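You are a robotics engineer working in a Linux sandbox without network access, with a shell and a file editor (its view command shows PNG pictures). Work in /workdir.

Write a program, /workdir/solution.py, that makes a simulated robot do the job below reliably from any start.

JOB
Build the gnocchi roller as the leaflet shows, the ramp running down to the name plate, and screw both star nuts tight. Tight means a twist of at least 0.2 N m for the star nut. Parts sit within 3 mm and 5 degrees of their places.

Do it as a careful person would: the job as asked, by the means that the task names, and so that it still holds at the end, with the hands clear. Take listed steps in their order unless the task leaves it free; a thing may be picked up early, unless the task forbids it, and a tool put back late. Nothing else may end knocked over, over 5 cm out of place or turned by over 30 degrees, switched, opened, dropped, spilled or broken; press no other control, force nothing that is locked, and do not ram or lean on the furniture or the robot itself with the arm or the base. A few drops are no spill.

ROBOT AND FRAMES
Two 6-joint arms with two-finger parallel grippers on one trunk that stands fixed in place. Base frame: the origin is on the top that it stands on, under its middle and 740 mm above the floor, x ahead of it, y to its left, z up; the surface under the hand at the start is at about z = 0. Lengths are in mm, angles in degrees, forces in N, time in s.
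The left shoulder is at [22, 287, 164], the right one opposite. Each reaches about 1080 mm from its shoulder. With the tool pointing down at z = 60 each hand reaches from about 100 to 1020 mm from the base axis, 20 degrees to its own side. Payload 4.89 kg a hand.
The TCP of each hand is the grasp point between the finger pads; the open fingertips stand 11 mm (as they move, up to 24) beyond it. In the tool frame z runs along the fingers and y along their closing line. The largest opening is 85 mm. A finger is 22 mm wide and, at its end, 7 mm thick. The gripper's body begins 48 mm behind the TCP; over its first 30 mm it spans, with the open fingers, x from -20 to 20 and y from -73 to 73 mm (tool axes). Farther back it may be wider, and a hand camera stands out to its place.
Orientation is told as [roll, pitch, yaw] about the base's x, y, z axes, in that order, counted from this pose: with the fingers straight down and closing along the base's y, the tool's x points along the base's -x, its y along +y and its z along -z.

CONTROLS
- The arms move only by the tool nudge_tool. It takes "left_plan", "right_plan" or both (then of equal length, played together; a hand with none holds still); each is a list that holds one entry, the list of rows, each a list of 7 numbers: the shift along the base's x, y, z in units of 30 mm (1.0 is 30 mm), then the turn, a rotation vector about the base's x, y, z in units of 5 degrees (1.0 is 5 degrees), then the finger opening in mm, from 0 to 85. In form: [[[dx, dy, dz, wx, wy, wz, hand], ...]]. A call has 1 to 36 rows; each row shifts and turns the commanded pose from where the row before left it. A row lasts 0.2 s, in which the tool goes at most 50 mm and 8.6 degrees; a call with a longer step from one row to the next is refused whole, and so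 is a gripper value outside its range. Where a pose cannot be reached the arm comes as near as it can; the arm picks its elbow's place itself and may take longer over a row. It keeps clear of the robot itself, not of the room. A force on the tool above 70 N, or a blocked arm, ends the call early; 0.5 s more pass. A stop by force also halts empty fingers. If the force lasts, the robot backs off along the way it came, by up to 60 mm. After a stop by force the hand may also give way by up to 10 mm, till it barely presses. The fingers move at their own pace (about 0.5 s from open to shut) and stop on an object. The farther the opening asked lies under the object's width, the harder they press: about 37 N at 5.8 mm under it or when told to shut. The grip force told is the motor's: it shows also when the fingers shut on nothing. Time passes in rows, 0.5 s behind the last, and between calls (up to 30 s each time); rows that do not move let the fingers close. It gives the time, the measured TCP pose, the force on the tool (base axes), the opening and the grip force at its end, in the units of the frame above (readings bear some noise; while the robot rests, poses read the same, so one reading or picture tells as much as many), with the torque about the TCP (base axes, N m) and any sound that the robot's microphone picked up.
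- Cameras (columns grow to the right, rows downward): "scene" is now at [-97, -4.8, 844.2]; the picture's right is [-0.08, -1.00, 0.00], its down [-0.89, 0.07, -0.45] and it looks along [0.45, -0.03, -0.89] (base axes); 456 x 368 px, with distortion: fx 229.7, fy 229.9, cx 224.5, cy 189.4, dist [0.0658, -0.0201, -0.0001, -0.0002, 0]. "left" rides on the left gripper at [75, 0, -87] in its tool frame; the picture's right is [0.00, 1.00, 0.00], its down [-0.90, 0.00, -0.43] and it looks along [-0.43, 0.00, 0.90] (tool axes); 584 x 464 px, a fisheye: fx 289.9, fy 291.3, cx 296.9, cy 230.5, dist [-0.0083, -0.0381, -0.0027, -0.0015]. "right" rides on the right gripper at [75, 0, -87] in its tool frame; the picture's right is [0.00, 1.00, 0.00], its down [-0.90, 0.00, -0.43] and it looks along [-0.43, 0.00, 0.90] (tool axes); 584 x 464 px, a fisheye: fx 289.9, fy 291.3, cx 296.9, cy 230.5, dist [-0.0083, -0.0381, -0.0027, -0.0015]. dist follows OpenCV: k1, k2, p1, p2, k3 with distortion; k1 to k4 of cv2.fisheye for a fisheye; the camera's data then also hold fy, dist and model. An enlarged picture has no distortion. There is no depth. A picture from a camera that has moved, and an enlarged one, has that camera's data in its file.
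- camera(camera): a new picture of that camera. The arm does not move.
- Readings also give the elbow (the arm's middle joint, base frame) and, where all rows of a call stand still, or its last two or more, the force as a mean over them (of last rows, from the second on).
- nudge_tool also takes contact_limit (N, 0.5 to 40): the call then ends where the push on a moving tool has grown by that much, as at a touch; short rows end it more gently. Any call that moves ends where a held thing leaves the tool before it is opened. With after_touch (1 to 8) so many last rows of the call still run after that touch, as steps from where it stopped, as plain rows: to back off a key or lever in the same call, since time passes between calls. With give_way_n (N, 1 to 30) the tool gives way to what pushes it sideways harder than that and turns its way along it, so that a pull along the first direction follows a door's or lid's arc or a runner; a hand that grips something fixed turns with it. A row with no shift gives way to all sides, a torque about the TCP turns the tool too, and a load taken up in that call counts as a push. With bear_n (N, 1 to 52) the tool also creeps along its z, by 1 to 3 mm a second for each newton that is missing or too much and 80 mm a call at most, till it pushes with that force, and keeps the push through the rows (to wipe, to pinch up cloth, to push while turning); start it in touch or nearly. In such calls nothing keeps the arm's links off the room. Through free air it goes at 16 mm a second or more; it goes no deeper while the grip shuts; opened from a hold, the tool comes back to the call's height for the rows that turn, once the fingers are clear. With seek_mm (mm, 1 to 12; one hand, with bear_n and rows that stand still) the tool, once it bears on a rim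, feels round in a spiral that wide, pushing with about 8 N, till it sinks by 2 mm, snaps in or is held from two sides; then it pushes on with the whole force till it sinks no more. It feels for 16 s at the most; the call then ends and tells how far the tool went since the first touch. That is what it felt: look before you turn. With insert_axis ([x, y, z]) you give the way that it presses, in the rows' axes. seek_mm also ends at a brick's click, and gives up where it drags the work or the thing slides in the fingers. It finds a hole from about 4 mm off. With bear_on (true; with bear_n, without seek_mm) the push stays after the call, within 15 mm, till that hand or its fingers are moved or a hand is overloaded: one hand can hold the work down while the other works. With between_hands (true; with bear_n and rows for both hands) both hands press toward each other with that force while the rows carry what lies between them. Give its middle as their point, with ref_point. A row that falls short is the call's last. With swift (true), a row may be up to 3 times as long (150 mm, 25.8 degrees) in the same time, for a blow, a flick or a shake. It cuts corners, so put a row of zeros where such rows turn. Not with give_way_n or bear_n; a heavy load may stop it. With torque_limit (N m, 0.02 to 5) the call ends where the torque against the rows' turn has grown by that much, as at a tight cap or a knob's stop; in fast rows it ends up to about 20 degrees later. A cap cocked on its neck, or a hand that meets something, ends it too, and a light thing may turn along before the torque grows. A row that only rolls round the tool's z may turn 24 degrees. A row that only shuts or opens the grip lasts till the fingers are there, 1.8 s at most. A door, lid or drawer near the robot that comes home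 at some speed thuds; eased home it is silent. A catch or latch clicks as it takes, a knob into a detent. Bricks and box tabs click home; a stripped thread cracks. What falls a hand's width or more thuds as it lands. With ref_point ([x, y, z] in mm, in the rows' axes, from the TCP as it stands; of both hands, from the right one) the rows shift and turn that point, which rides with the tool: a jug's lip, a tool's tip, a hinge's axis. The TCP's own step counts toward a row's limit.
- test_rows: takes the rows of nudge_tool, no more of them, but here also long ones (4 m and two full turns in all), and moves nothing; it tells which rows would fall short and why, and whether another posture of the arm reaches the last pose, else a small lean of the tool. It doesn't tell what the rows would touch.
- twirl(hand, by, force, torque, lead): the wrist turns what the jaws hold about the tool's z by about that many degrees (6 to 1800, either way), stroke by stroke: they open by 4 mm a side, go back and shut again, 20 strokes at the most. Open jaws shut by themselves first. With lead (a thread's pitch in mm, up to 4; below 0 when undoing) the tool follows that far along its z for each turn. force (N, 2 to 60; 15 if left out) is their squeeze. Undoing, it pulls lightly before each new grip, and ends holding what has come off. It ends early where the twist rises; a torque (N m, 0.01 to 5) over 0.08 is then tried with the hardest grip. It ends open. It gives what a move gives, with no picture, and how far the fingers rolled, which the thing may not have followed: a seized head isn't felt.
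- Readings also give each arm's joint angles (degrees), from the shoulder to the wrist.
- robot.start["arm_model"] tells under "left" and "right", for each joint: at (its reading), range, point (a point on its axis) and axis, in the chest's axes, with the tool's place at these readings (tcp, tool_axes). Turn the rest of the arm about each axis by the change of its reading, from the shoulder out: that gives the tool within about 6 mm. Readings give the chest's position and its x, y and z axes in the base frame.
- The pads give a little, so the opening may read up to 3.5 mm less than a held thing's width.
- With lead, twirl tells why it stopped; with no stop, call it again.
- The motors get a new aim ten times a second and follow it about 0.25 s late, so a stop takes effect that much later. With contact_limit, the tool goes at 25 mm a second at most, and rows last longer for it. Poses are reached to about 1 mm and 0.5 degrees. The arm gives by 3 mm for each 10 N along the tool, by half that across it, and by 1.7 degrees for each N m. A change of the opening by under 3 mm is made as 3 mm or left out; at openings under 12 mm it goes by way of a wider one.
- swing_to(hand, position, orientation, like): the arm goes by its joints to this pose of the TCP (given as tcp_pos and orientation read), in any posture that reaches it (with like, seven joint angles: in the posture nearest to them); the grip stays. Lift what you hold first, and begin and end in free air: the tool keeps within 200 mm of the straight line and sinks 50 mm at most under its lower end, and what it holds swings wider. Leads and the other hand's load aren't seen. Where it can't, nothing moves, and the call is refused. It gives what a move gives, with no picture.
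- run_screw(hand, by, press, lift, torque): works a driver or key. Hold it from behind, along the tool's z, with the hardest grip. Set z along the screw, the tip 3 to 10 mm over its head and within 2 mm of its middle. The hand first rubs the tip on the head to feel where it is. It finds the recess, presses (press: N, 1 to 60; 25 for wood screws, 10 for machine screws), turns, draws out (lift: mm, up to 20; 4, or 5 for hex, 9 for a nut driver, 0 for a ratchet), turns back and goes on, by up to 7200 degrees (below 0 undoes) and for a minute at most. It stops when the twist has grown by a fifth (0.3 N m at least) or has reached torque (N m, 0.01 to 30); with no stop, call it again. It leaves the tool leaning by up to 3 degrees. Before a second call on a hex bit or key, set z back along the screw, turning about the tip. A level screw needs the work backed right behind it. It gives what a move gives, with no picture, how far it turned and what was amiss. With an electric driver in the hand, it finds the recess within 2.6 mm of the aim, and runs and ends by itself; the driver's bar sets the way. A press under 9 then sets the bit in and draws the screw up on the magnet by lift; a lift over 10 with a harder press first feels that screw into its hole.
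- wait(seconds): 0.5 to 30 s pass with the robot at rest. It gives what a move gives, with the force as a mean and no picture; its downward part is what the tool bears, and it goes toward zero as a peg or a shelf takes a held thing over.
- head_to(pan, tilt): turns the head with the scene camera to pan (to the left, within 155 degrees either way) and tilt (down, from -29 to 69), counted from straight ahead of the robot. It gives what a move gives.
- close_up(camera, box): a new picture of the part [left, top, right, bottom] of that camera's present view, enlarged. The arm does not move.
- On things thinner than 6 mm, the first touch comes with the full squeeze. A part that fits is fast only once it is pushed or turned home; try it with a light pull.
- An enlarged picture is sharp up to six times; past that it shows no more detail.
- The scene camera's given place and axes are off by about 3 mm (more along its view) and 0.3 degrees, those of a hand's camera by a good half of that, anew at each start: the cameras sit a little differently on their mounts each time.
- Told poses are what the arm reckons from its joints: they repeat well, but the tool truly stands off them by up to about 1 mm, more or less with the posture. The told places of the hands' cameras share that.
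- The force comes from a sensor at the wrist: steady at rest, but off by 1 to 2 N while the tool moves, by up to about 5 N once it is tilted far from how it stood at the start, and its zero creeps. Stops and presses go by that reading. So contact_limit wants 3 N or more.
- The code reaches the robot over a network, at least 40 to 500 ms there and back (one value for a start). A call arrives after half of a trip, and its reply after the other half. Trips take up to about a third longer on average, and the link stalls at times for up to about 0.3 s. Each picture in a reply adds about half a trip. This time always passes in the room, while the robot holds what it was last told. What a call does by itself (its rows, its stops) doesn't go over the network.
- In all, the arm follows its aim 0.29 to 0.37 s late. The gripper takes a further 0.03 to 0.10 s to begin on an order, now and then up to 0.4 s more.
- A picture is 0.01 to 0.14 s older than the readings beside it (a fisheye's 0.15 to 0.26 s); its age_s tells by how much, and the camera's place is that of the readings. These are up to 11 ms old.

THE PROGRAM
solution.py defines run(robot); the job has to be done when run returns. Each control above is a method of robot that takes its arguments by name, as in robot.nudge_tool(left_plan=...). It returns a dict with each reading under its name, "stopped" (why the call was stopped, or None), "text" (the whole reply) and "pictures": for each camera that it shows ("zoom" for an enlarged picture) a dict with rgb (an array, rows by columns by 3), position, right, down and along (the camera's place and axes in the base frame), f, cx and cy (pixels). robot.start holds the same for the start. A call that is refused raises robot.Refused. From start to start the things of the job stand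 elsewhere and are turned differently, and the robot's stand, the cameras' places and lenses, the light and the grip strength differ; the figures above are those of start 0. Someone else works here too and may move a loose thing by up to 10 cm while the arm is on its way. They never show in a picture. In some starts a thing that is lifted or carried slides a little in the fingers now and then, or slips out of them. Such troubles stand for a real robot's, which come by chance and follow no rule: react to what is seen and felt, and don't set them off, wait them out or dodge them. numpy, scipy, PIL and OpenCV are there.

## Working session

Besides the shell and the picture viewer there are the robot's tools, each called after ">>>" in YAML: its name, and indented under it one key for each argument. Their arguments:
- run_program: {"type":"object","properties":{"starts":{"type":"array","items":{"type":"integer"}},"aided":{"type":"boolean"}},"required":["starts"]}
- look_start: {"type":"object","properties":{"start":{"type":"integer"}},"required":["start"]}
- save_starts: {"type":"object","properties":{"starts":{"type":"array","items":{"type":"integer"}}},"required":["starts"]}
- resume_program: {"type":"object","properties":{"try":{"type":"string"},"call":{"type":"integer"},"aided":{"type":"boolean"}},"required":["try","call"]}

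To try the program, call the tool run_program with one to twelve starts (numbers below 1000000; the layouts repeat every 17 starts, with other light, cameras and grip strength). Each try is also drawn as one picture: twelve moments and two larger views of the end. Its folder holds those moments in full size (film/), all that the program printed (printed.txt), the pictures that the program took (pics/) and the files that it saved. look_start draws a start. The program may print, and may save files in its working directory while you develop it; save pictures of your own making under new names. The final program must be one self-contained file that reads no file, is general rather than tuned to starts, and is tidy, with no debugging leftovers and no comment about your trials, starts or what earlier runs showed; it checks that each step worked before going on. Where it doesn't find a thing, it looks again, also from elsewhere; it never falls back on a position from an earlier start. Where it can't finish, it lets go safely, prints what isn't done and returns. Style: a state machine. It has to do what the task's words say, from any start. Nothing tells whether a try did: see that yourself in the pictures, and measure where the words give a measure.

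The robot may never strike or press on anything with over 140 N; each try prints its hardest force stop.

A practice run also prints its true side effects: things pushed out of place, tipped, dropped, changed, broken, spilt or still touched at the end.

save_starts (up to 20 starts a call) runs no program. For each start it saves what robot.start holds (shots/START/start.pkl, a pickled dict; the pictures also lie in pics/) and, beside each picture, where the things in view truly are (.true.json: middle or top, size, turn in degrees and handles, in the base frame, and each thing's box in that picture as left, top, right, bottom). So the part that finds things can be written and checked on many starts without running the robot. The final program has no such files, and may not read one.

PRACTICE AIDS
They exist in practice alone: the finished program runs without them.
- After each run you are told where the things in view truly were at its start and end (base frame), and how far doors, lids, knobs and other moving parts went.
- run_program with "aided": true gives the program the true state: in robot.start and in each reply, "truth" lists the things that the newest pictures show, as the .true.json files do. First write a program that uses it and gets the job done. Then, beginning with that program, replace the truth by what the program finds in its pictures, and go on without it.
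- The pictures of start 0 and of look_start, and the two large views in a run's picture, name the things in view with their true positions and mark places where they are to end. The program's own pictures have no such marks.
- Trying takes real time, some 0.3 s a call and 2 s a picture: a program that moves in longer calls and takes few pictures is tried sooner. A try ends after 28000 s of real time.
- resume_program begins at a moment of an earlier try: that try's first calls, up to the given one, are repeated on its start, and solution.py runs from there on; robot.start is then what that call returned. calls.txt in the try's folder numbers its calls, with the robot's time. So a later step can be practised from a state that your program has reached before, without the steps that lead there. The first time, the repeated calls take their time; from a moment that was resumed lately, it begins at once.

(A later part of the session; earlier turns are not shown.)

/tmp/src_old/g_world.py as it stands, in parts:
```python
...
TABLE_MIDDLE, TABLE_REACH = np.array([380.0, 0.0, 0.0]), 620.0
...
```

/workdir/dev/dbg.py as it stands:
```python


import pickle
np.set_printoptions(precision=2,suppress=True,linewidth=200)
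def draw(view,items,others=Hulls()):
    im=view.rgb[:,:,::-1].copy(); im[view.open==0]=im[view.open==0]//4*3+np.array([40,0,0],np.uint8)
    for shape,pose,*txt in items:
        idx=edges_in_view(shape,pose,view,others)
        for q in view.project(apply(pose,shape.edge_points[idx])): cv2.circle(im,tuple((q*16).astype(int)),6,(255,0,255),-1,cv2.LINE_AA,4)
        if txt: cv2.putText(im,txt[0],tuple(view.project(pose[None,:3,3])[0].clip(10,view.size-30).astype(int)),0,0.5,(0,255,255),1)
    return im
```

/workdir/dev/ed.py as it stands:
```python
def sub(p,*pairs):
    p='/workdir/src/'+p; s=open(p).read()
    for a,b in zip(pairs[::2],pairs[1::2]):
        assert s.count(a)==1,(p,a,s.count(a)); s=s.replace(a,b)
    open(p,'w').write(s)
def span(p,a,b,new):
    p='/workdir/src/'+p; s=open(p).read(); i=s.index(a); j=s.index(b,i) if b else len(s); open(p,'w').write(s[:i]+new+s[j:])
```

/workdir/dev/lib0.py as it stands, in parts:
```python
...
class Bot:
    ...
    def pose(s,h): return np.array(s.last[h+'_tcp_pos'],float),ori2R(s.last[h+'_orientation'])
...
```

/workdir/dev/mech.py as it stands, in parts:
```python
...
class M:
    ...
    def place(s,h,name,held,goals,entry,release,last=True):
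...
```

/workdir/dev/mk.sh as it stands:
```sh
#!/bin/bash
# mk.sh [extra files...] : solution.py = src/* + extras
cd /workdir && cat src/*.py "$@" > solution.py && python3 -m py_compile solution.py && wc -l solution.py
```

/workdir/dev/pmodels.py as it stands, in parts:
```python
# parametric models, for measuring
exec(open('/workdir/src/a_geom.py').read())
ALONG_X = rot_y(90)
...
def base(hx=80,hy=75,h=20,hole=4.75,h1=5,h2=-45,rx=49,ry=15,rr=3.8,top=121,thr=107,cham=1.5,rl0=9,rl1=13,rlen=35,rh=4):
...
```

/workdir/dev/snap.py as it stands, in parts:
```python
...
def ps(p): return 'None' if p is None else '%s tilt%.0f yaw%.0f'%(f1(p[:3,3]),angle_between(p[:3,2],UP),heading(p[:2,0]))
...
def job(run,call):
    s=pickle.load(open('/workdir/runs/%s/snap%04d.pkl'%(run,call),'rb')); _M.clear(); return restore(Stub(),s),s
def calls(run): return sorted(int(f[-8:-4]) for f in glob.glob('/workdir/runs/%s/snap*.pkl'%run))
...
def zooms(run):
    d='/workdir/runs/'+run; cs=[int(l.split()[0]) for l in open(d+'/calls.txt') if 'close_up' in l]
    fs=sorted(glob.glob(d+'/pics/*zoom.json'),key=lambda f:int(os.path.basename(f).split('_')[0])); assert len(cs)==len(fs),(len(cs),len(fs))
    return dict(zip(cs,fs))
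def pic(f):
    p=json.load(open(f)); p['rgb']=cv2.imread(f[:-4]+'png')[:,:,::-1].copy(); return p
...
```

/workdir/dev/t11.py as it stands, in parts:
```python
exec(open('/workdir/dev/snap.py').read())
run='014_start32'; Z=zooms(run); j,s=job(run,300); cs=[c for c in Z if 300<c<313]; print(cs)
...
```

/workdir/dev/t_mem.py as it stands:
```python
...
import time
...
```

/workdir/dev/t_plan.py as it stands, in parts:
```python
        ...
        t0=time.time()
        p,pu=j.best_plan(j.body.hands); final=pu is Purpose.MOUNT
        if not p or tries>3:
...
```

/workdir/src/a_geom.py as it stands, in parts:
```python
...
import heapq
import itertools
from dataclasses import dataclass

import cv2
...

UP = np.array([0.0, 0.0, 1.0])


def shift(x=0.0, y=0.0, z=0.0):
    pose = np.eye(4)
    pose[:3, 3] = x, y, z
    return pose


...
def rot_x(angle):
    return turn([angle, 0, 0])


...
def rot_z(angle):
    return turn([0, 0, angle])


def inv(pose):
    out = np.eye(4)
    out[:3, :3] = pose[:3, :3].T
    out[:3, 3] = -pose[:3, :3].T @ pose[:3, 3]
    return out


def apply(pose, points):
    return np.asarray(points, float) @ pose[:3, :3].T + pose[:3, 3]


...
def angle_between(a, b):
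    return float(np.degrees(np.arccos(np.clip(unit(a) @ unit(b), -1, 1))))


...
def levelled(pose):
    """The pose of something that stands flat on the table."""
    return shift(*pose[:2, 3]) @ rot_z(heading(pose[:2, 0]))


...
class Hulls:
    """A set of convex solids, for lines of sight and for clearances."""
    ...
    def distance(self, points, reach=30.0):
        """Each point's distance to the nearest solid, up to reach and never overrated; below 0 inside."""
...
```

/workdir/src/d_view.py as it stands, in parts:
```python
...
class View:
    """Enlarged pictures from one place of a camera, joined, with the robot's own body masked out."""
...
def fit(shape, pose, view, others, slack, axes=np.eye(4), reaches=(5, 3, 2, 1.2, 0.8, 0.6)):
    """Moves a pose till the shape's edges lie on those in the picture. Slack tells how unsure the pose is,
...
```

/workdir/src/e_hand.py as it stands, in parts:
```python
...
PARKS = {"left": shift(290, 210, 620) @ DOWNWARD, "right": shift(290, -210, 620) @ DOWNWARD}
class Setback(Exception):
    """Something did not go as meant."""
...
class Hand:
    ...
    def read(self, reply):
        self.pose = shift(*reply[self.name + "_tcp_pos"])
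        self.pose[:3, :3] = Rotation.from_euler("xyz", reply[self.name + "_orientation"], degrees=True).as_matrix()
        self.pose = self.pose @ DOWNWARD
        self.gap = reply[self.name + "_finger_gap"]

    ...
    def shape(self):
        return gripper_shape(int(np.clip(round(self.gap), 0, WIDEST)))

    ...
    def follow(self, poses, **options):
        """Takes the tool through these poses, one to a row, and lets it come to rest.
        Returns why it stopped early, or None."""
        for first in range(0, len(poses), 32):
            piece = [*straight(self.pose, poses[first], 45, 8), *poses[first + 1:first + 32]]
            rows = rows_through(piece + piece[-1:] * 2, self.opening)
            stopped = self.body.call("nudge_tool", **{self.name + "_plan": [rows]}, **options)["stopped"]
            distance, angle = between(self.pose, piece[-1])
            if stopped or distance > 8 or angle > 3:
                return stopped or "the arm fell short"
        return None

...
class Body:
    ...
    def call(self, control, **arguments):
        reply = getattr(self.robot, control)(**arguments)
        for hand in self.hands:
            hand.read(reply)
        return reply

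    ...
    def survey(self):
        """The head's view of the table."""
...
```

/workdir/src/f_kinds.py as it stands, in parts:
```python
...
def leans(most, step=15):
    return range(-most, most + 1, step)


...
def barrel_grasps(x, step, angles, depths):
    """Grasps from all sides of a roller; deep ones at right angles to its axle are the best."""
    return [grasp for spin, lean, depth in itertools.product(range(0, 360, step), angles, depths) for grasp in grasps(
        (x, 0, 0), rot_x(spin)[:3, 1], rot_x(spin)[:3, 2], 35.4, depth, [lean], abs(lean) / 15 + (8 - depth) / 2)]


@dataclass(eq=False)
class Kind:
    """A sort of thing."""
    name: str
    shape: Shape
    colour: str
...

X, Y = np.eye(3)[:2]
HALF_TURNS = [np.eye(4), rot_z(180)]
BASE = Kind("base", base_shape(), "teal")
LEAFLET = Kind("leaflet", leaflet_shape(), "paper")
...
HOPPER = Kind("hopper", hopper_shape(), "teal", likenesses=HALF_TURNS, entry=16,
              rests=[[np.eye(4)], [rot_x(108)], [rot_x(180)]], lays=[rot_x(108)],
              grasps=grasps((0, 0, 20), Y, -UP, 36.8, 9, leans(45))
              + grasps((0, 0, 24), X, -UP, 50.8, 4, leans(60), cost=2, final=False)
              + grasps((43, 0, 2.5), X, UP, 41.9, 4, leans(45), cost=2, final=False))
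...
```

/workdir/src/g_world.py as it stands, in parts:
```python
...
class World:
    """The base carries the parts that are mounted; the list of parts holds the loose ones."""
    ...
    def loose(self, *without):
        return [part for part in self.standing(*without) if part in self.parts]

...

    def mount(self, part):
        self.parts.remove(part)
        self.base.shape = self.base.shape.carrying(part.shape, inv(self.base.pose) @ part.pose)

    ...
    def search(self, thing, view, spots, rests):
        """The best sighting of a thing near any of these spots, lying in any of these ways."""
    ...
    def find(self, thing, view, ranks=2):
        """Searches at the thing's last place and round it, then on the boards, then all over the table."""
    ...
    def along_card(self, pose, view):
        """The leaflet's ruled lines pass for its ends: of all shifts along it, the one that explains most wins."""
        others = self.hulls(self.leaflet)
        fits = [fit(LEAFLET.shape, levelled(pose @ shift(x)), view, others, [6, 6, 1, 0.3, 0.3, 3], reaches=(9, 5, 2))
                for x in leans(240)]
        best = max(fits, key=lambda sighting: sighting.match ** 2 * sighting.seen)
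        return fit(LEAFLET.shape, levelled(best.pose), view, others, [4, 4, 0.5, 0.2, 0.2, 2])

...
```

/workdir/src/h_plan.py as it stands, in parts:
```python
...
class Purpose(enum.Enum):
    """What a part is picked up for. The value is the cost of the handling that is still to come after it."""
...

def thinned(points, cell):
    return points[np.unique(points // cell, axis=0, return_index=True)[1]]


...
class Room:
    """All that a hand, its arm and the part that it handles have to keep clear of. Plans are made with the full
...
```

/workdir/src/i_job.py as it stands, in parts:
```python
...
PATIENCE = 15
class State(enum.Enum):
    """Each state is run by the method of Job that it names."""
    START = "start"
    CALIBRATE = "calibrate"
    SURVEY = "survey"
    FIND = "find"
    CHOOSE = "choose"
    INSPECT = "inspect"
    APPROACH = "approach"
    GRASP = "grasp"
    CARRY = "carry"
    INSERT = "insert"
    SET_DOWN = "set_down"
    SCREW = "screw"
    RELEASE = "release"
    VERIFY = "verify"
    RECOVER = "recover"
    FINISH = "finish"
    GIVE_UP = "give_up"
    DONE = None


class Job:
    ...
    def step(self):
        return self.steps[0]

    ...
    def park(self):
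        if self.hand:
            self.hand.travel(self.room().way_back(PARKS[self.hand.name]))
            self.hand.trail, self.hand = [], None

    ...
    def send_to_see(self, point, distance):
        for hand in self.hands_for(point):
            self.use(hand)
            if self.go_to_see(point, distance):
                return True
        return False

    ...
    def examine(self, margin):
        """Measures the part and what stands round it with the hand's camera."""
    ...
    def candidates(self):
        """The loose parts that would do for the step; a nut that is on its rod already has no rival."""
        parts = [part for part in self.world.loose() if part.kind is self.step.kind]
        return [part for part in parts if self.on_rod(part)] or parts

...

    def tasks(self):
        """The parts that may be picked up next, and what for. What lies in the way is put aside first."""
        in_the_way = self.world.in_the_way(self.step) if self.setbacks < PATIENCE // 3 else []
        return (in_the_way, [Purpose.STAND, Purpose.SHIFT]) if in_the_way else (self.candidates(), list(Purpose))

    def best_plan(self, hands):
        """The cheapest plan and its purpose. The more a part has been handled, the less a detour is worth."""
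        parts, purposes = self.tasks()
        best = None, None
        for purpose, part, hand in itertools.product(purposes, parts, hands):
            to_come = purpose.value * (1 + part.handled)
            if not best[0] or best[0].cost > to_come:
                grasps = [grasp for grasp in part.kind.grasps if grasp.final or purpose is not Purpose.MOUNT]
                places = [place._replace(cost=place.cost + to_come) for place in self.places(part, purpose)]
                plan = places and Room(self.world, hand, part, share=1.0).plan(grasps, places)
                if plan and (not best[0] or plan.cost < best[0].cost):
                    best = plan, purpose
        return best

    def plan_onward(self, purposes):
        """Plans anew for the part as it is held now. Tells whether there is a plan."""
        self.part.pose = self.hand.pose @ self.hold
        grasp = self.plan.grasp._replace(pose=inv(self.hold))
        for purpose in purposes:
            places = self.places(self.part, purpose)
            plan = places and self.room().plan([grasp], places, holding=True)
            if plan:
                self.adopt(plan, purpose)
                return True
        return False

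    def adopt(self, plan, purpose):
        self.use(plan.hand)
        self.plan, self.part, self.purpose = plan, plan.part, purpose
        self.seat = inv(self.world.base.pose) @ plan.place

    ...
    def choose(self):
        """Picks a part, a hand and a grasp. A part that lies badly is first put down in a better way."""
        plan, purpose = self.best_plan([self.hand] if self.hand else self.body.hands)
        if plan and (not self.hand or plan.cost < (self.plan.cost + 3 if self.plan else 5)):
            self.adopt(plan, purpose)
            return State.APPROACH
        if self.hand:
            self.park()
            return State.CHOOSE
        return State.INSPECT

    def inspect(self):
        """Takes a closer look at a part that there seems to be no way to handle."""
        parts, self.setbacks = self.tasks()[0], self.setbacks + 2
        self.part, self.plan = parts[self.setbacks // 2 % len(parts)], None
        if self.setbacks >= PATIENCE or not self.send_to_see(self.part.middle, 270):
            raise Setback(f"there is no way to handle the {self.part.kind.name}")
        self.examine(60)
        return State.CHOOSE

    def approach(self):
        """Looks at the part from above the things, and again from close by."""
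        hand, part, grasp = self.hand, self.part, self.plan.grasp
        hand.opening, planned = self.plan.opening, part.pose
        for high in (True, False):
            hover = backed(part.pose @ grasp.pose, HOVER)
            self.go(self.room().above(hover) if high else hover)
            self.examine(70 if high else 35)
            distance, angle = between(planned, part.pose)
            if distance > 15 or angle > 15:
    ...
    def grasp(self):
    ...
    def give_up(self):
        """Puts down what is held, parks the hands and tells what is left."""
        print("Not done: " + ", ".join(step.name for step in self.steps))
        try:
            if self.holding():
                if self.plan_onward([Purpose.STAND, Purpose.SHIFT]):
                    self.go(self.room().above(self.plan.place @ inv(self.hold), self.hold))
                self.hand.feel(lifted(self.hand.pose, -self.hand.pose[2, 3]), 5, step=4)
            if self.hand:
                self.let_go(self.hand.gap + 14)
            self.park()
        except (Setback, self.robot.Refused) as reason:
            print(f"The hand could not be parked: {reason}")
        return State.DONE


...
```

View /workdir/view/a.png

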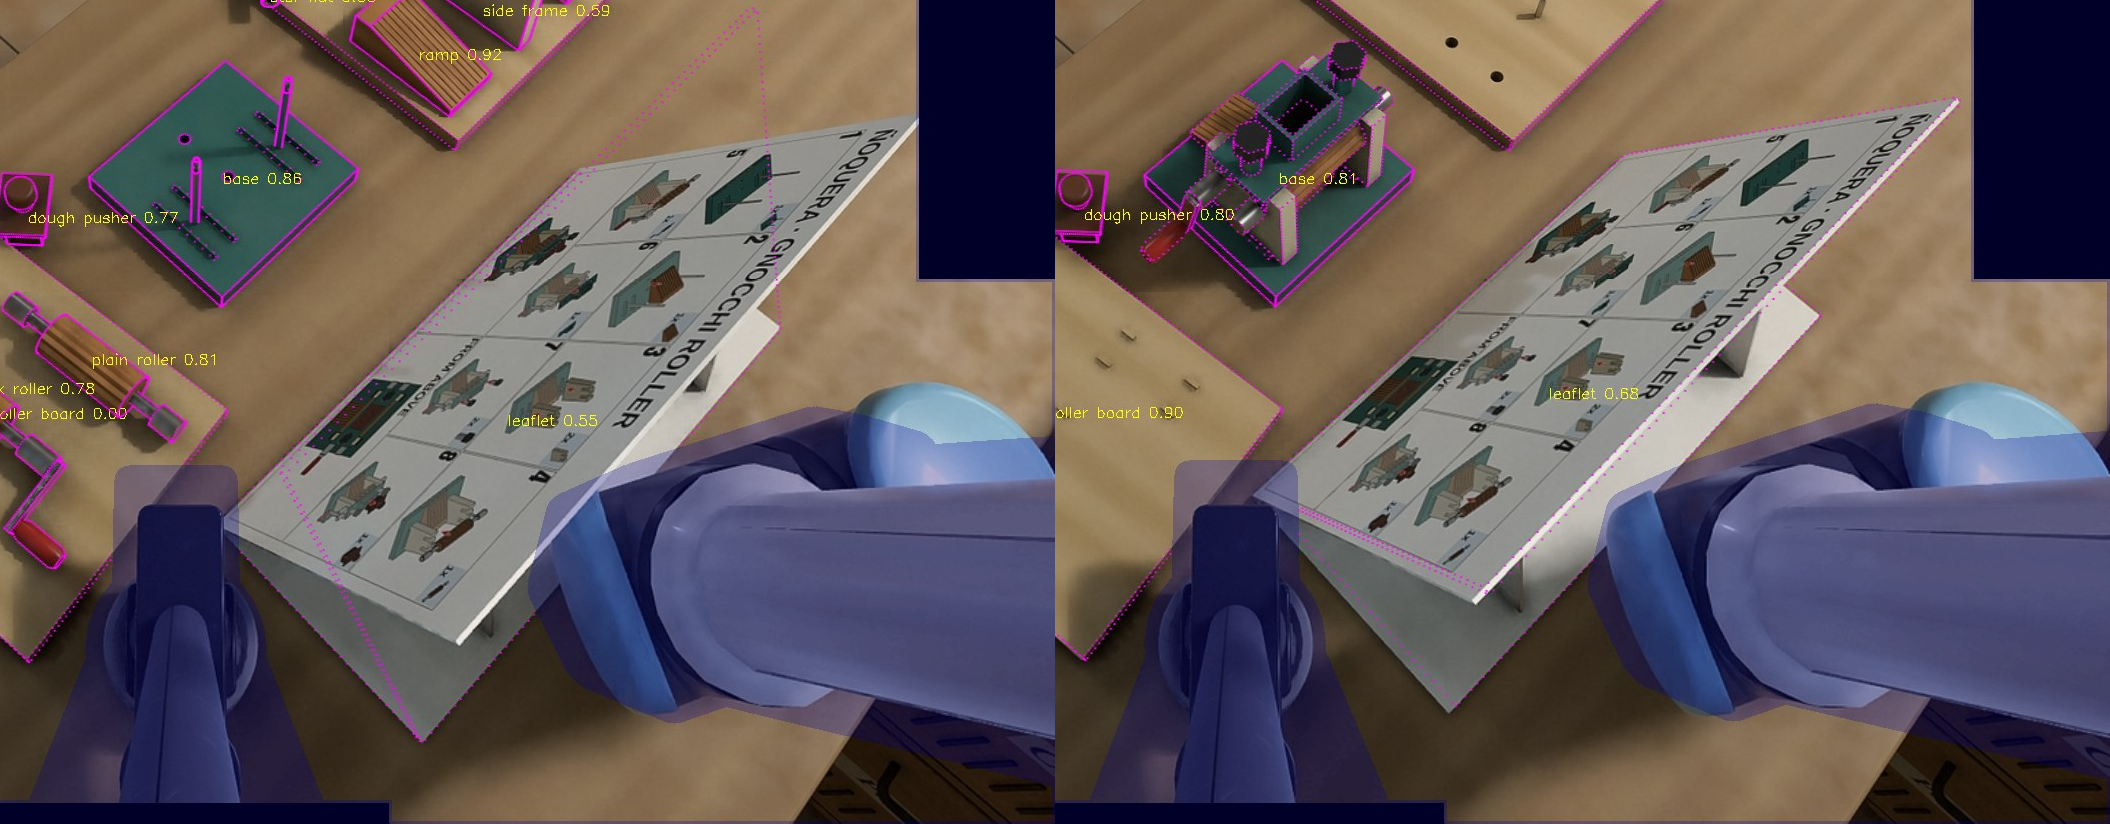

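```bash
cd /workdir && grep -c leant runs/0*/log.txt | grep -v ":0"; grep -h leant runs/014_start34/log.txt runs/013*/log.txt runs/012*/log.txt | cut -c1-200 | head; grep -h "^    ! " runs/01[2345]_*/log.txt | grep -o "{.*}" | sed 's/[0-9.]\+/N/g' | sort | uniq -c | sort -rn | cut -c1-260 | head -30
```

```text
runs/013_start22/log.txt:1
runs/013_start27/log.txt:44
runs/014_start35/log.txt:1
runs/015_start51/log.txt:14
    ! nudge_tool  {'the left upper arm leant on something, up to 5 N': ''} [497.4 32.0 122.2] F [2.3 0.5 0.7] T [-0.05, 0.11, 0.07] gap 53.6
    ! nudge_tool row 11 (right hand): the arm was blocked (upper arm on something outside) {'the right upper arm leant on something, up to 75 N': '', 'hardest press of base, trunk or arm so far': '72 
    ! nudge_tool row 2 (right hand): the arm was blocked (upper arm on something outside) {'right hand out of reach, approached as far as the arm can': 'row 1 (row 1: the arm is stretched; short by 21
    ! nudge_tool  {'the right upper arm leant on something, up to 39 N': '', 'hardest press of base, trunk or arm so far': '72 N', 'stops so far': 2} [196.3 340.5 270.6] F [0.8 0.4 -0.4] T [-0.04, 0.1
    ! nudge_tool row 3 (right hand): the arm was blocked (upper arm on something outside) {'right hand out of reach, approached as far as the arm can': "row 2 (row 2: the arm would meet the robot's bo
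    ! nudge_tool  {'right hand out of reach, approached as far as the arm can': 'row 1 (row 1: the arm would meet the other arm; short by 33.0 mm and 0.0 degrees)', 'the right upper arm leant on somet
    ! nudge_tool  {'the right upper arm leant on something, up to 66 N': '', 'hardest press of base, trunk or arm so far': '72 N', 'stops so far': 3} [195.7 340.3 281.3] F [-0.7 1.1 -0.1] T [-0.13, -0
    ! nudge_tool  {'right hand out of reach, approached as far as the arm can': 'row 1 (row 1: the arm would meet the other arm; short by 5.0 mm and 0.0 degrees)', 'the right upper arm leant on someth
    ! nudge_tool  {'right hand out of reach, approached as far as the arm can': 'row 1 (row 1: the arm is stretched; short by 34.0 mm and 0.0 degrees)', 'the right upper arm leant on something, up to 
    ! nudge_tool row 1 (right hand): the arm was blocked (upper arm on something outside) {'the right upper arm leant on something, up to 80 N': '', 'hardest press of base, trunk or arm so far': '79 N
    111 {'fingers rolled': N, 'strokes': N}
     98 {'hardest press of base, trunk or arm so far': 'N N', 'stops so far': N}
     20 {'stopped in row N (right hand)': "the force on the tool changed by as much as was asked; the commanded pose now lies on the row's line, as far along as the tool got"}
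     17 {'stopped in row N (left hand)': "the force on the tool changed by as much as was asked; the commanded pose now lies on the row's line, as far along as the tool got"}
     13 {'the right upper arm leant on something, up to N N': '', 'hardest press of base, trunk or arm so far': 'N N', 'stops so far': N}
     13 {'right hand out of reach, approached as far as the arm can': 'row N (row N: joint N at its end (N is at the shoulder); short by N mm and N degrees)', 'the right forearm leant on something, up to N N': '', 'hardest press of base, trunk or arm so far': 
      7 {'right hand out of reach, approached as far as the arm can': 'row N (row N: joint N at its end (N is at the shoulder); short by N mm and N degrees)', 'the right upper arm leant on something, up to N N': '', 'hardest press of base, trunk or arm so far'
      6 {'the right upper arm leant on something, up to N N': '', 'hardest press of base, trunk or arm so far': 'N N'}
      6 {'the right forearm leant on something, up to N N': '', 'hardest press of base, trunk or arm so far': 'N N', 'stops so far': N}
      6 {'right hand out of reach, approached as far as the arm can': 'row N (row N: the arm would meet the other arm; short by N mm and N degrees)', 'the right upper arm leant on something, up to N N': '', 'hardest press of base, trunk or arm so far': 'N N', 
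      6 {'hardest press of base, trunk or arm so far': 'N N', 'stops so far': N, 'fingers rolled': N, 'strokes': N}
      4 {'the right upper arm leant on something, up to N N': ''}
      3 {'heard': 'thud'}
      2 {'the left upper arm leant on something, up to N N': ''}
      2 {'right hand out of reach, approached as far as the arm can': 'row N (row N: the arm is stretched; short by N mm and N degrees)', 'the right upper arm leant on something, up to N N': '', 'hardest press of base, trunk or arm so far': 'N N', 'stops so fa
      2 {'heard': 'thud', 'stopped in row N (left hand)': 'the held thing left the tool; the commanded pose is now the measured one'}
      1 {'right hand out of reach, approached as far as the arm can': "row N (row N: the arm would meet the robot's body; short by N mm and N degrees)", 'the right upper arm leant on something, up to N N': '', 'hardest press of base, trunk or arm so far': 'N N
      1 {'heard': 'thud, thud'}
```

```bash
cd /workdir && for r in 013_start22 014_start35; do grep -B12 -A8 leant runs/$r/log.txt | cut -c1-200; echo ======; done
```

```text
  SETBACK the hand would not fit at the place with the part held so
RECOVER t=332 cpu=65 wall=08:24:15 call~217 crank roller
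  plan MOUNT left c9.7 w 35.4 open 53 53 lean 50>60 from [435.5 18.9 199.5] tilt20 yaw90 to [434.1 20.0 83.9] tilt10 yaw90
CARRY t=334 cpu=65 wall=08:24:19 call~219 crank roller
INSERT t=336 cpu=65 wall=08:24:23 call~220 crank roller
   hold d042 [0.1 -0.5 -0.2 0.2 -0.1 0.0] m0.78 e0.82 c0.68 s0.75 gap 35.2
   base d043 [0.1 0.3 -0.2 -0.2 -0.1 -0.1] m0.78 s0.76 to go [-0.9 -0.6 -116.6 0.1 -0.2 0.0]
   hold d044 [0.2 0.5 -0.2 -0.4 -0.0 -0.1] m0.78 e0.81 c0.70 s0.74 gap 35.2
   base d045 [-0.1 0.0 0.3 0.1 0.1 0.0] m0.80 s0.60 to go [0.3 0.1 -48.3 -0.0 0.3 0.0]
    ! nudge_tool row 19 (left hand): touch  [445.6 31.9 92.7] F [1.7 0.0 2.0] T [-0.03, -0.08, 0.09] gap 35.2
    feel short by [0.3 -0.5 4.5]
RELEASE t=352 cpu=66 wall=08:25:04 call~229 crank roller
    ! nudge_tool  {'the left upper arm leant on something, up to 5 N': ''} [497.4 32.0 122.2] F [2.3 0.5 0.7] T [-0.05, 0.11, 0.07] gap 53.6
VERIFY t=357 cpu=67 wall=08:25:14 call~231 crank roller
   seated d046 True off [0.5 1.2 1.0] m0.72 s0.76 base [-0.3 1.0 -0.4 0.2 0.0 -0.1]
SURVEY t=357 cpu=67 wall=08:25:16 call~232 hopper
   d047 missing []
CHOOSE t=363 cpu=70 wall=08:25:31 call~242 hopper
  plan MOUNT right c1.3 w 36.8 open 55 55 lean 0>0 from [559.3 -242.2 15.8] tilt0 yaw84 to [414.5 19.8 103.8] tilt0 yaw90
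APPROACH t=363 cpu=70 wall=08:25:35 call~246 hopper
   see d048 hopper d [0.2 0.7 1.1 -0.1 0.0 -0.1] m0.91 e0.89 c0.94 s1.00
======
START t=0 cpu=1 wall=09:12:26 call~0 ramp
    ! nudge_tool  {'the left upper arm leant on something, up to 5 N': ''}
   note leaflet [165.6 46.0 0.2] tilt0 yaw89 m0.76 
   note base [433.4 18.0 -1.2] tilt0 yaw90 m0.83 
CALIBRATE t=12 cpu=9 wall=09:13:06 call~15 ramp
   see d001 base d [-4.2 3.4 2.1 0.2 -0.1 0.3] m0.91 e0.87 c0.99 s1.00
   see d002 base d [2.8 -0.8 -0.2 0.0 0.1 -0.0] m0.89 e0.84 c0.99 s1.00
   see d003 base d [0.5 0.8 -1.6 0.1 0.1 0.2] m0.90 e0.86 c0.99 s1.00
   see d004 base d [-1.6 -0.6 -0.2 -0.2 -0.1 -0.0] m0.89 e0.85 c0.99 s1.00
   note leaflet [163.0 47.3 0.7] tilt0 yaw89 m0.75 
======
```

```bash
cd /workdir && rm -f view/a.png && python3 dev/mont.py view/a.png 2 1 runs/015_start61/d034_seeplain.jpg runs/015_start61/d036_seeplain.jpg; cat dev/mont.py; cat dev/t_mem.py | head -30
```

```text
import sys,cv2,numpy as np
# mont.py out cols scale [flip] files...
out,cols,sc=sys.argv[1],int(sys.argv[2]),float(sys.argv[3]); fs=sys.argv[4:]
flip=fs[0]=='flip'
if flip: fs=fs[1:]
ims=[]
for f in fs:
    a=cv2.imread(f)
    if flip: a=a[::-1,::-1]
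    a=cv2.resize(a,None,fx=sc,fy=sc,interpolation=cv2.INTER_CUBIC if sc>1 else cv2.INTER_AREA)
    cv2.putText(a,f.split('/')[-1][:-4],(3,14),0,0.5,(0,255,255),1); ims.append(a)
H=max(a.shape[0] for a in ims);W=max(a.shape[1] for a in ims)
ims=[np.pad(a,((0,H-a.shape[0]),(0,W-a.shape[1]),(0,0))) for a in ims]
while len(ims)%cols: ims.append(ims[0]*0)
cv2.imwrite(out,np.vstack([np.hstack(ims[i:i+cols]) for i in range(0,len(ims),cols)]))
import resource
import time
exec(open('/workdir/dev/common.py').read()); rss('import')
out,am,chest=pickle.load(open('/workdir/runs/007_start3/survey.pkl','rb')); arms={h:Arm(am[h],np.array(chest)) for h in HANDS}
tiles=[p for tag,p,r in out if tag=='tile']; del out; rss('load')
v=mkview(tiles,arms); rss('view'); print(v.size,[p['rgb'].shape for p in tiles])
v.paints; rss('paints')
w=World(); w.take_stock(v); rss('stock'); print(v.edge_cache.keys(),[(t.kind.name,round(t.clarity,2)) for t in w.standing()])
```

View /workdir/view/a.png

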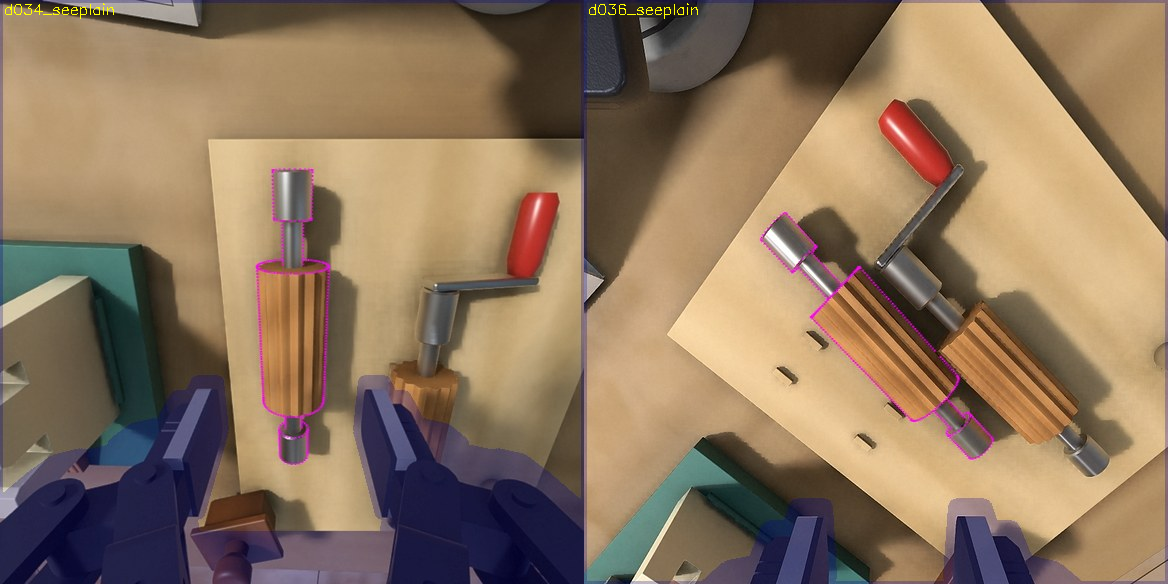

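```bash
cd /workdir && for d in runs/01[2345]_*; do grep -B3 -A6 "left the tool *\[\|left the tool {" $d/log.txt | grep "^CARRY\|^INSERT\|^SET_DOWN\|left the tool.*gap\|note\|^GRASP" | sed -e 's/F \[.*gap/gap/' -e 's/cpu=.*call~[0-9]*//' -e 's/the held thing left the tool/SLIP/' -e "s/{.*}//" | tr -d '\n' | sed "s|^|$(basename $d) |" | tr -s ' ' | cut -c1-420; [ -n "$(grep 'left the tool' $d/log.txt)" ] && echo; done
```

```text
013_start27 GRASP t=452 first star nutCARRY t=463 first star nut ! nudge_tool row 4 (left hand): SLIP [182.4 270.0 212.4] gap 16.4 note star nut [184.2 277.6 22.3] tilt76 yaw162 m0.80 moved 182

014_start25 GRASP t=1210 dough pusherCARRY t=1220 dough pusher ! nudge_tool row 6 (left hand): SLIP [557.5 150.7 249.3] gap 12.4 note dough pusher [869.9 -509.2 22.7] tilt83 yaw172 m0.52 moved 761

014_start30 GRASP t=548 first star nutCARRY t=558 first star nut ! nudge_tool row 7 (left hand): SLIP [579.4 -85.1 95.5] gap 15.8 note star nut [580.5 -85.4 15.0] tilt0 yaw26 m0.71 moved 26

014_start35 GRASP t=848 second star nutCARRY t=862 second star nut ! nudge_tool row 8 (right hand): SLIP [492.0 -92.4 232.6] gap 16.4 note star nut [522.7 -157.8 22.2] tilt80 yaw-162 m0.65 moved 226GRASP t=1010 second star nutCARRY t=1025 second star nut ! nudge_tool row 3 (right hand): SLIP [530.7 -171.2 178.7] gap 16.4 note star nut [530.6 -171.0 14.6] tilt0 yaw47 m0.77 moved 109

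015_start42 GRASP t=1025 dough pusherCARRY t=1033 dough pusher ! nudge_tool row 12 (left hand): SLIP [475.9 78.1 229.4] gap 29.6 note dough pusher [573.3 145.9 13.7] tilt74 yaw175 m0.70 moved 270

015_start61 GRASP t=169 first side frameCARRY t=183 first side frame ! nudge_tool row 9 (left hand): SLIP [421.4 -129.9 170.0] gap 6.4 note side frame [453.7 -174.7 16.3] tilt0 yaw136 m0.72 moved 94GRASP t=336 plain rollerCARRY t=349 plain roller ! nudge_tool row 5 (right hand): SLIP [212.9 67.6 149.6] gap 25.6 note plain roller [167.9 110.8 33.2] tilt0 yaw44 m0.80 moved 124
```

```bash
cd /workdir && export OMP_NUM_THREADS=1 OPENBLAS_NUM_THREADS=1 && python3 - <<'E'
exec(open('/workdir/dev/ed.py').read())
sub('g_world.py','''        """The leaflet's ruled lines pass for its ends: of all shifts along it, the one that explains most wins."""
        others = self.hulls(self.leaflet)
        fits = [fit(LEAFLET.shape, levelled(pose @ shift(x)), view, others, [6, 6, 1, 0.3, 0.3, 3], reaches=(9, 5, 2))
                for x in leans(240)]
''','''        """The leaflet's ruled lines pass for its ends, and its foot looks the same both ways round:
        of all shifts along it and both ways, the one that explains most wins."""
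        others = self.hulls(self.leaflet)
        fits = [fit(LEAFLET.shape, levelled(pose @ way @ shift(x)), view, others, [6, 6, 1, 0.3, 0.3, 3],
                    reaches=(9, 5, 2)) for x in leans(240) for way in HALF_TURNS]
''','''    def mount(self, part):
''','''    def beside(self, parts):
        """The loose parts that lie close against any of these."""
        hulls = sum((part.hulls for part in parts), Hulls())
        return [part for part in self.loose(*parts) if hulls.distance(apply(part.pose, part.shape.points)).min() < 25]

    def mount(self, part):
''')
sub('f_kinds.py','''    """Grasps from all sides of a roller; deep ones at right angles to its axle are the best."""
    return [grasp for spin, lean, depth in itertools.product(range(0, 360, step), angles, depths) for grasp in grasps(
        (x, 0, 0), rot_x(spin)[:3, 1], rot_x(spin)[:3, 2], 35.4, depth, [lean], abs(lean) / 15 + (8 - depth) / 2)]
''','''    """Grasps from all sides of a roller; deep ones at right angles to its axle are the best.
    Where its sides are not free, it can be taken by the barrel's ends."""
    found = []
    for spin, lean, depth in itertools.product(range(0, 360, step), angles, depths):
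        _, closing, approach = rot_x(spin)[:3, :3].T
        found += grasps((x, 0, 0), closing, approach, 35.4, depth, [lean], abs(lean) / 15 + (8 - depth) / 2)
    for approach in (rot_x(spin)[:3, 2] for spin in range(0, 360, 10)):
        found += grasps(-12 * approach, X, approach, 78, 5, [0], cost=2, final=False)
    return found
''','''X, Y = np.eye(3)[:2]
''','')
sub('a_geom.py','''UP = np.array([0.0, 0.0, 1.0])
''','''X, Y, UP = np.eye(3)
''','''import itertools
''','''import itertools
import re
''')
sub('e_hand.py','''            stopped = self.body.call("nudge_tool", **{self.name + "_plan": [rows]}, **options)["stopped"]
            distance, angle''','''            reply = self.body.call("nudge_tool", **{self.name + "_plan": [rows]}, **options)
            leaning = re.search(r"leant on something, up to \\d\\d+", reply["text"])
            stopped = reply["stopped"] or leaning and f"the arm {leaning[0]} N"
            distance, angle''')
span('i_job.py','    def tasks(self):','    def plan_onward','''    def tasks(self):
        """The parts that may be picked up next, and what for. What lies in the way is put aside first."""
        in_the_way = self.world.in_the_way(self.step) if self.setbacks < PATIENCE // 3 else []
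        return (in_the_way, ASIDE) if in_the_way else (self.candidates(), list(Purpose))

    def best_plan(self, hands, parts, purposes):
        """The cheapest plan and its purpose. The more a part has been handled, the less a detour is worth."""
        best = None, None
        for purpose, part, hand in itertools.product(purposes, parts, hands):
            to_come = purpose.value * (1 + part.handled)
            if not best[0] or best[0].cost > to_come:
                grasps = [grasp for grasp in part.kind.grasps if grasp.final or purpose is not Purpose.MOUNT]
                places = [place._replace(cost=place.cost + to_come) for place in self.places(part, purpose)]
                plan = places and Room(self.world, hand, part, share=1.0).plan(grasps, places)
                if plan and (not best[0] or plan.cost < best[0].cost):
                    best = plan, purpose
        return best

''')
sub('i_job.py','''self.best_plan([self.hand] if self.hand else self.body.hands)''','''self.best_plan([self.hand] if self.hand else self.body.hands, *self.tasks())''',
'''        """Takes a closer look at a part that there seems to be no way to handle."""
        parts, self.setbacks = self.tasks()[0], self.setbacks + 2
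        self.part, self.plan = parts[self.setbacks // 2 % len(parts)], None
        if self.setbacks >= PATIENCE or not self.send_to_see(self.part.middle, 270):
            raise Setback(f"there is no way to handle the {self.part.kind.name}")
        self.examine(60)
        return State.CHOOSE
''','''        """Takes a closer look at a part that there seems to be no way to handle."""
        parts, self.setbacks = self.tasks()[0], self.setbacks + 2
        self.part, self.plan = parts[self.setbacks // 2 % len(parts)], None
        if self.setbacks >= PATIENCE or not self.send_to_see(self.part.middle, 270):
            raise Setback(f"there is no way to handle the {self.part.kind.name}")
        self.examine(60)
        self.park()
        return State.CHOOSE if self.best_plan(self.body.hands, *self.tasks())[0] else State.MAKE_ROOM

    def make_room(self):
        """Puts aside what lies against the part."""
        plan, purpose = self.best_plan(self.body.hands, self.world.beside(self.part), ASIDE)
        if not plan:
            return State.INSPECT
        self.adopt(plan, purpose)
        return State.APPROACH
''','''    INSPECT = "inspect"
''','''    INSPECT = "inspect"
    MAKE_ROOM = "make_room"
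''','self.plan_onward([Purpose.STAND, Purpose.SHIFT])','self.plan_onward(ASIDE)')
sub('g_world.py','''    def beside(self, parts):
        """The loose parts that lie close against any of these."""
        hulls = sum((part.hulls for part in parts), Hulls())
        return [part for part in self.loose(*parts) if hulls.distance(apply(part.pose, part.shape.points)).min() < 25]
''','''    def beside(self, thing):
        """The loose parts that lie close against a thing."""
        hulls = thing.hulls
        return [part for part in self.loose(thing) if hulls.distance(apply(part.pose, part.shape.points)).min() < 25]
''')
sub('h_plan.py','''def thinned(points''','''ASIDE = [Purpose.STAND, Purpose.SHIFT]


def thinned(points''')
E
sed -i 's/j.best_plan(j.body.hands)/j.best_plan(j.body.hands,*j.tasks())/' dev/t_plan.py
cat > /tmp/t1.py <<'E'
exec(open('/workdir/dev/snap.py').read())
lean=lambda T: round(angle_between(T[:3,2],-UP))
j,s=job('015_start61',243); j.setbacks=0
t0=time.time(); p,pu=j.best_plan(j.body.hands,*j.tasks()); print(pu,p and (p.cost,p.hand.name,p.grasp.width,p.opening,ps(p.place),lean(p.part.pose@p.grasp.pose)),time.time()-t0)
part=j.tasks()[0][0]; print([q.kind.name for q in j.world.beside(part)])
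p,pu=j.best_plan(j.body.hands,j.world.beside(part),ASIDE); print(pu,p and (p.cost,p.hand.name,p.grasp.width,p.opening,ps(p.place),lean(p.part.pose@p.grasp.pose)))
# leaflet
for run in sorted(os.path.basename(d) for d in glob.glob('/workdir/runs/015_*')):
    C=calls(run); Z=zooms(run); j,s=job(run,C[2])
    cs=[c for c in Z if c<=C[2]][-9:]
    for h in j.body.hands: h.pose=PARKS[h.name]
    v=View([pic(Z[c]) for c in cs],j.body.camera); j.body.camera.zoom=lambda b: v; v=j.body.survey()
    w=World(); w.base.pose=j.world.base.pose; t0=time.time(); seen=w.find(w.leaflet,v)
    o=w.hulls(w.leaflet); fl=max([fit(LEAFLET.shape, levelled(seen.pose @ rot_z(180) @ shift(x)), v, o, [6, 6, 1, 0.3, 0.3, 3],reaches=(9, 5, 2)) for x in leans(240)],key=lambda s:s.match**2*s.seen)
    me=fit(LEAFLET.shape, levelled(seen.pose), v, o, [6, 6, 1, 0.3, 0.3, 3],reaches=(9, 5, 2))
    print(run,ps(seen.pose),'m%.2f'%seen.merit,'score %.2f flipped %.2f'%(me.match**2*me.seen,fl.match**2*fl.seen),'e%.2f c%.2f s%.2f | e%.2f c%.2f s%.2f'%(me.edges,me.colour,me.seen,fl.edges,fl.colour,fl.seen),'%.0fs'%(time.time()-t0),flush=True)
E
python3 /tmp/t1.py
```

```text
Purpose.STAND (np.float64(38.862668687672986), 'left', 78, 85.0, '[565.9 -211.6 33.8] tilt0 yaw60', 2) 2.4922077655792236
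['crank roller']
Purpose.STAND (np.float64(27.289276080453632), 'left', 78, 85.0, '[583.2 -186.1 33.8] tilt78 yaw-90', 11)
015_start37 [172.3 -7.5 -1.3] tilt0 yaw89 m0.80 score 0.63 flipped 0.11 e0.85 c0.70 s0.97 | e0.28 c0.48 s0.95 4s
015_start41 [182.6 -20.7 -0.5] tilt0 yaw95 m0.66 score 0.61 flipped 0.10 e0.83 c0.70 s0.97 | e0.25 c0.48 s0.95 5s
015_start42 [184.7 -44.9 1.2] tilt1 yaw87 m0.77 score 0.57 flipped 0.09 e0.84 c0.59 s0.97 | e0.26 c0.42 s0.95 4s
015_start46 [173.2 -18.6 -3.2] tilt1 yaw93 m0.74 score 0.58 flipped 0.12 e0.83 c0.65 s0.97 | e0.32 c0.45 s0.95 4s
015_start47 [178.6 -256.5 0.1] tilt0 yaw131 m0.69 score 0.41 flipped 0.21 e0.63 c0.78 s0.91 | e0.39 c0.69 s0.92 4s
015_start48 [158.3 13.8 -0.2] tilt0 yaw90 m0.67 score 0.61 flipped 0.13 e0.80 c0.77 s0.96 | e0.31 c0.52 s0.95 3s
015_start51 [157.1 -243.5 -3.0] tilt0 yaw134 m0.73 score 0.38 flipped 0.31 e0.60 c0.83 s0.84 | e0.49 c0.79 s0.92 4s
015_start61 [199.8 -272.1 0.2] tilt0 yaw131 m0.66 score 0.43 flipped 0.27 e0.63 c0.81 s0.92 | e0.44 c0.75 s0.95 4s
```

```bash
cd /workdir && export OMP_NUM_THREADS=1 OPENBLAS_NUM_THREADS=1 && python3 - <<'E'
exec(open('/workdir/dev/ed.py').read())
span('g_world.py','''        """The leaflet's ruled lines pass for its ends, and''','''        best = max(fits''','''        """The leaflet faces the work. Its ruled lines pass for its ends: of all shifts along it, the one that
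        explains most wins."""
        others, pose = self.hulls(self.leaflet), pose @ rot_z(180 * (apply(inv(pose), TABLE_MIDDLE)[1] > 0))
        fits = [fit(LEAFLET.shape, levelled(pose @ shift(x)), view, others, [6, 6, 1, 0.3, 0.3, 3], reaches=(9, 5, 2))
                for x in leans(240)]
''')
E
cat dev/res.sh; cat > /tmp/hook.py <<'E'
def _HOOK(j):
    j.setbacks=0
    real=j.survey
    j.survey=lambda: State.FINISH if j.step.kind is HOPPER else real()
E
dev/res.sh 015_start61 219 /tmp/hook.py; sed -n '215,222p' runs/015_start61/calls.txt | cut -c1-150
```

```text
#!/bin/bash
# res.sh run call [hook.py] : debug build that resumes from a snapshot
cd /workdir; python3 -c "
import base64,zlib
print('_RESUME=%r'%base64.b64encode(zlib.compress(open('runs/$1/snap%04d.pkl'%$2,'rb').read())).decode())" > /tmp/resume_blob.py
dev/mk.sh dev/dbg.py dev/log.py /tmp/resume_blob.py $3
2398 solution.py
215 363.9 s close_up
216 364.1 s close_up
217 364.4 s close_up
218 364.6 s close_up
219 364.8 s close_up
220 371.7 s test_rows
221 375.9 s nudge_tool
222 376.1 s close_up
```

>>> resume_program:
  try: "015_start61"
  call: 219

```text
start 61: the program crashed; ended at 365 s after 0 calls; force stops 0; side effects: none; picture: runs/016_start61/film.png
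truly, at the start (base frame, mm): gnocchi roller base middle [342.0, -11.0, 61.0], turned 136.0 degrees; ridged ramp middle [474.0, -205.0, 28.0], turned -45.0 degrees; side frame middle [569.0, -314.0, 59.0], turned 135.0 degrees; side frame middle [520.0, -265.0, 59.0], turned 135.0 degrees; plain roller middle [199.0, 82.0, 34.0], turned -132.0 degrees; crank roller middle [154.0, 169.0, 30.0], turned -132.0 degrees; hopper middle [675.0, -158.0, 33.0], turned 121.0 degrees; dough pusher middle [326.0, 165.0, 46.0], turned 154.0 degrees; star nut middle [576.0, -66.0, 28.0], turned -57.0 degrees; star nut middle [176.0, 272.0, 37.0], turned 138.0 degrees; gnocchi roller leaflet middle [199.0, -272.0, 133.0], turned 130.0 degrees; side frame board middle [566.0, -212.0, 19.0], turned 135.0 degrees
truly, at the end (base frame, mm): gnocchi roller base middle [342.0, -11.0, 61.0], turned 136.0 degrees; ridged ramp middle [356.0, 3.0, 32.0], turned 136.0 degrees; side frame middle [297.0, 12.0, 63.0], turned 136.0 degrees; side frame middle [367.0, -56.0, 63.0], turned 136.0 degrees; plain roller middle [169.0, 110.0, 34.0], turned -136.0 degrees; crank roller middle [154.0, 170.0, 30.0], turned -133.0 degrees; hopper middle [675.0, -158.0, 33.0], turned 121.0 degrees; dough pusher middle [326.0, 165.0, 46.0], turned 154.0 degrees; star nut middle [579.0, -64.0, 27.0], turned -6.0 degrees; star nut middle [176.0, 272.0, 37.0], turned 138.0 degrees
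Traceback (most recent call last):
  File "solution.py", line 2339, in run
    return j.run()
           ~~~~~^^
  File "solution.py", line 1758, in run
    state = getattr(self, state.value)()
  File "solution.py", line 2281, in <lambda>
    old=getattr(cls,name); setattr(cls,name,lambda self,*a,**k: f(old,self,*a,**k))
                                                                ~^^^^^^^^^^^^^^^^^
  File "solution.py", line 2297, in _
    pickle.dump(snapshot(j,s),open('snap%04d.pkl'%_C[0],'wb'))
    ~~~~~~~~~~~^^^^^^^^^^^^^^^^^^^^^^^^^^^^^^^^^^^^^^^^^^^^^^^
AttributeError: Can't get local object '_HOOK.<locals>.<lambda>'
```

```bash
cd /workdir && cat > /tmp/hook.py <<'E'
def _HOOK(j):
    j.setbacks=0
    real=Job.survey
    Job.survey=lambda j: State.FINISH if j.step.kind is HOPPER else real(j)
E
dev/res.sh 015_start61 219 /tmp/hook.py
```

```text
2398 solution.py
```

>>> resume_program:
  try: "015_start61"
  call: 219

```text
start 61: the program crashed; ended at 365 s after 0 calls; force stops 0; side effects: none; picture: runs/017_start61/film.png
truly, at the start (base frame, mm): gnocchi roller base middle [342.0, -11.0, 61.0], turned 136.0 degrees; ridged ramp middle [474.0, -205.0, 28.0], turned -45.0 degrees; side frame middle [569.0, -314.0, 59.0], turned 135.0 degrees; side frame middle [520.0, -265.0, 59.0], turned 135.0 degrees; plain roller middle [199.0, 82.0, 34.0], turned -132.0 degrees; crank roller middle [154.0, 169.0, 30.0], turned -132.0 degrees; hopper middle [675.0, -158.0, 33.0], turned 121.0 degrees; dough pusher middle [326.0, 165.0, 46.0], turned 154.0 degrees; star nut middle [576.0, -66.0, 28.0], turned -57.0 degrees; star nut middle [176.0, 272.0, 37.0], turned 138.0 degrees; gnocchi roller leaflet middle [199.0, -272.0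, 133.0], turned 130.0 degrees; side frame board middle [566.0, -212.0, 19.0], turned 135.0 degrees
truly, at the end (base frame, mm): gnocchi roller base middle [342.0, -11.0, 61.0], turned 136.0 degrees; ridged ramp middle [356.0, 3.0, 32.0], turned 136.0 degrees; side frame middle [297.0, 12.0, 63.0], turned 136.0 degrees; side frame middle [367.0, -56.0, 63.0], turned 136.0 degrees; plain roller middle [169.0, 110.0, 34.0], turned -136.0 degrees; crank roller middle [154.0, 170.0, 30.0], turned -133.0 degrees; hopper middle [675.0, -158.0, 33.0], turned 121.0 degrees; dough pusher middle [326.0, 165.0, 46.0], turned 154.0 degrees; star nut middle [579.0, -64.0, 27.0], turned -6.0 degrees; star nut middle [176.0, 272.0, 37.0], turned 138.0 degrees
Traceback (most recent call last):
  File "solution.py", line 2339, in run
    return j.run()
           ~~~~~^^
  File "solution.py", line 1758, in run
    state = getattr(self, state.value)()
  File "solution.py", line 2281, in <lambda>
    old=getattr(cls,name); setattr(cls,name,lambda self,*a,**k: f(old,self,*a,**k))
                                                                ~^^^^^^^^^^^^^^^^^
  File "solution.py", line 2297, in _
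    pickle.dump(snapshot(j,s),open('snap%04d.pkl'%_C[0],'wb'))
    ~~~~~~~~~~~^^^^^^^^^^^^^^^^^^^^^^^^^^^^^^^^^^^^^^^^^^^^^^^
AttributeError: Can't get local object 'run.<locals>.<lambda>'
```

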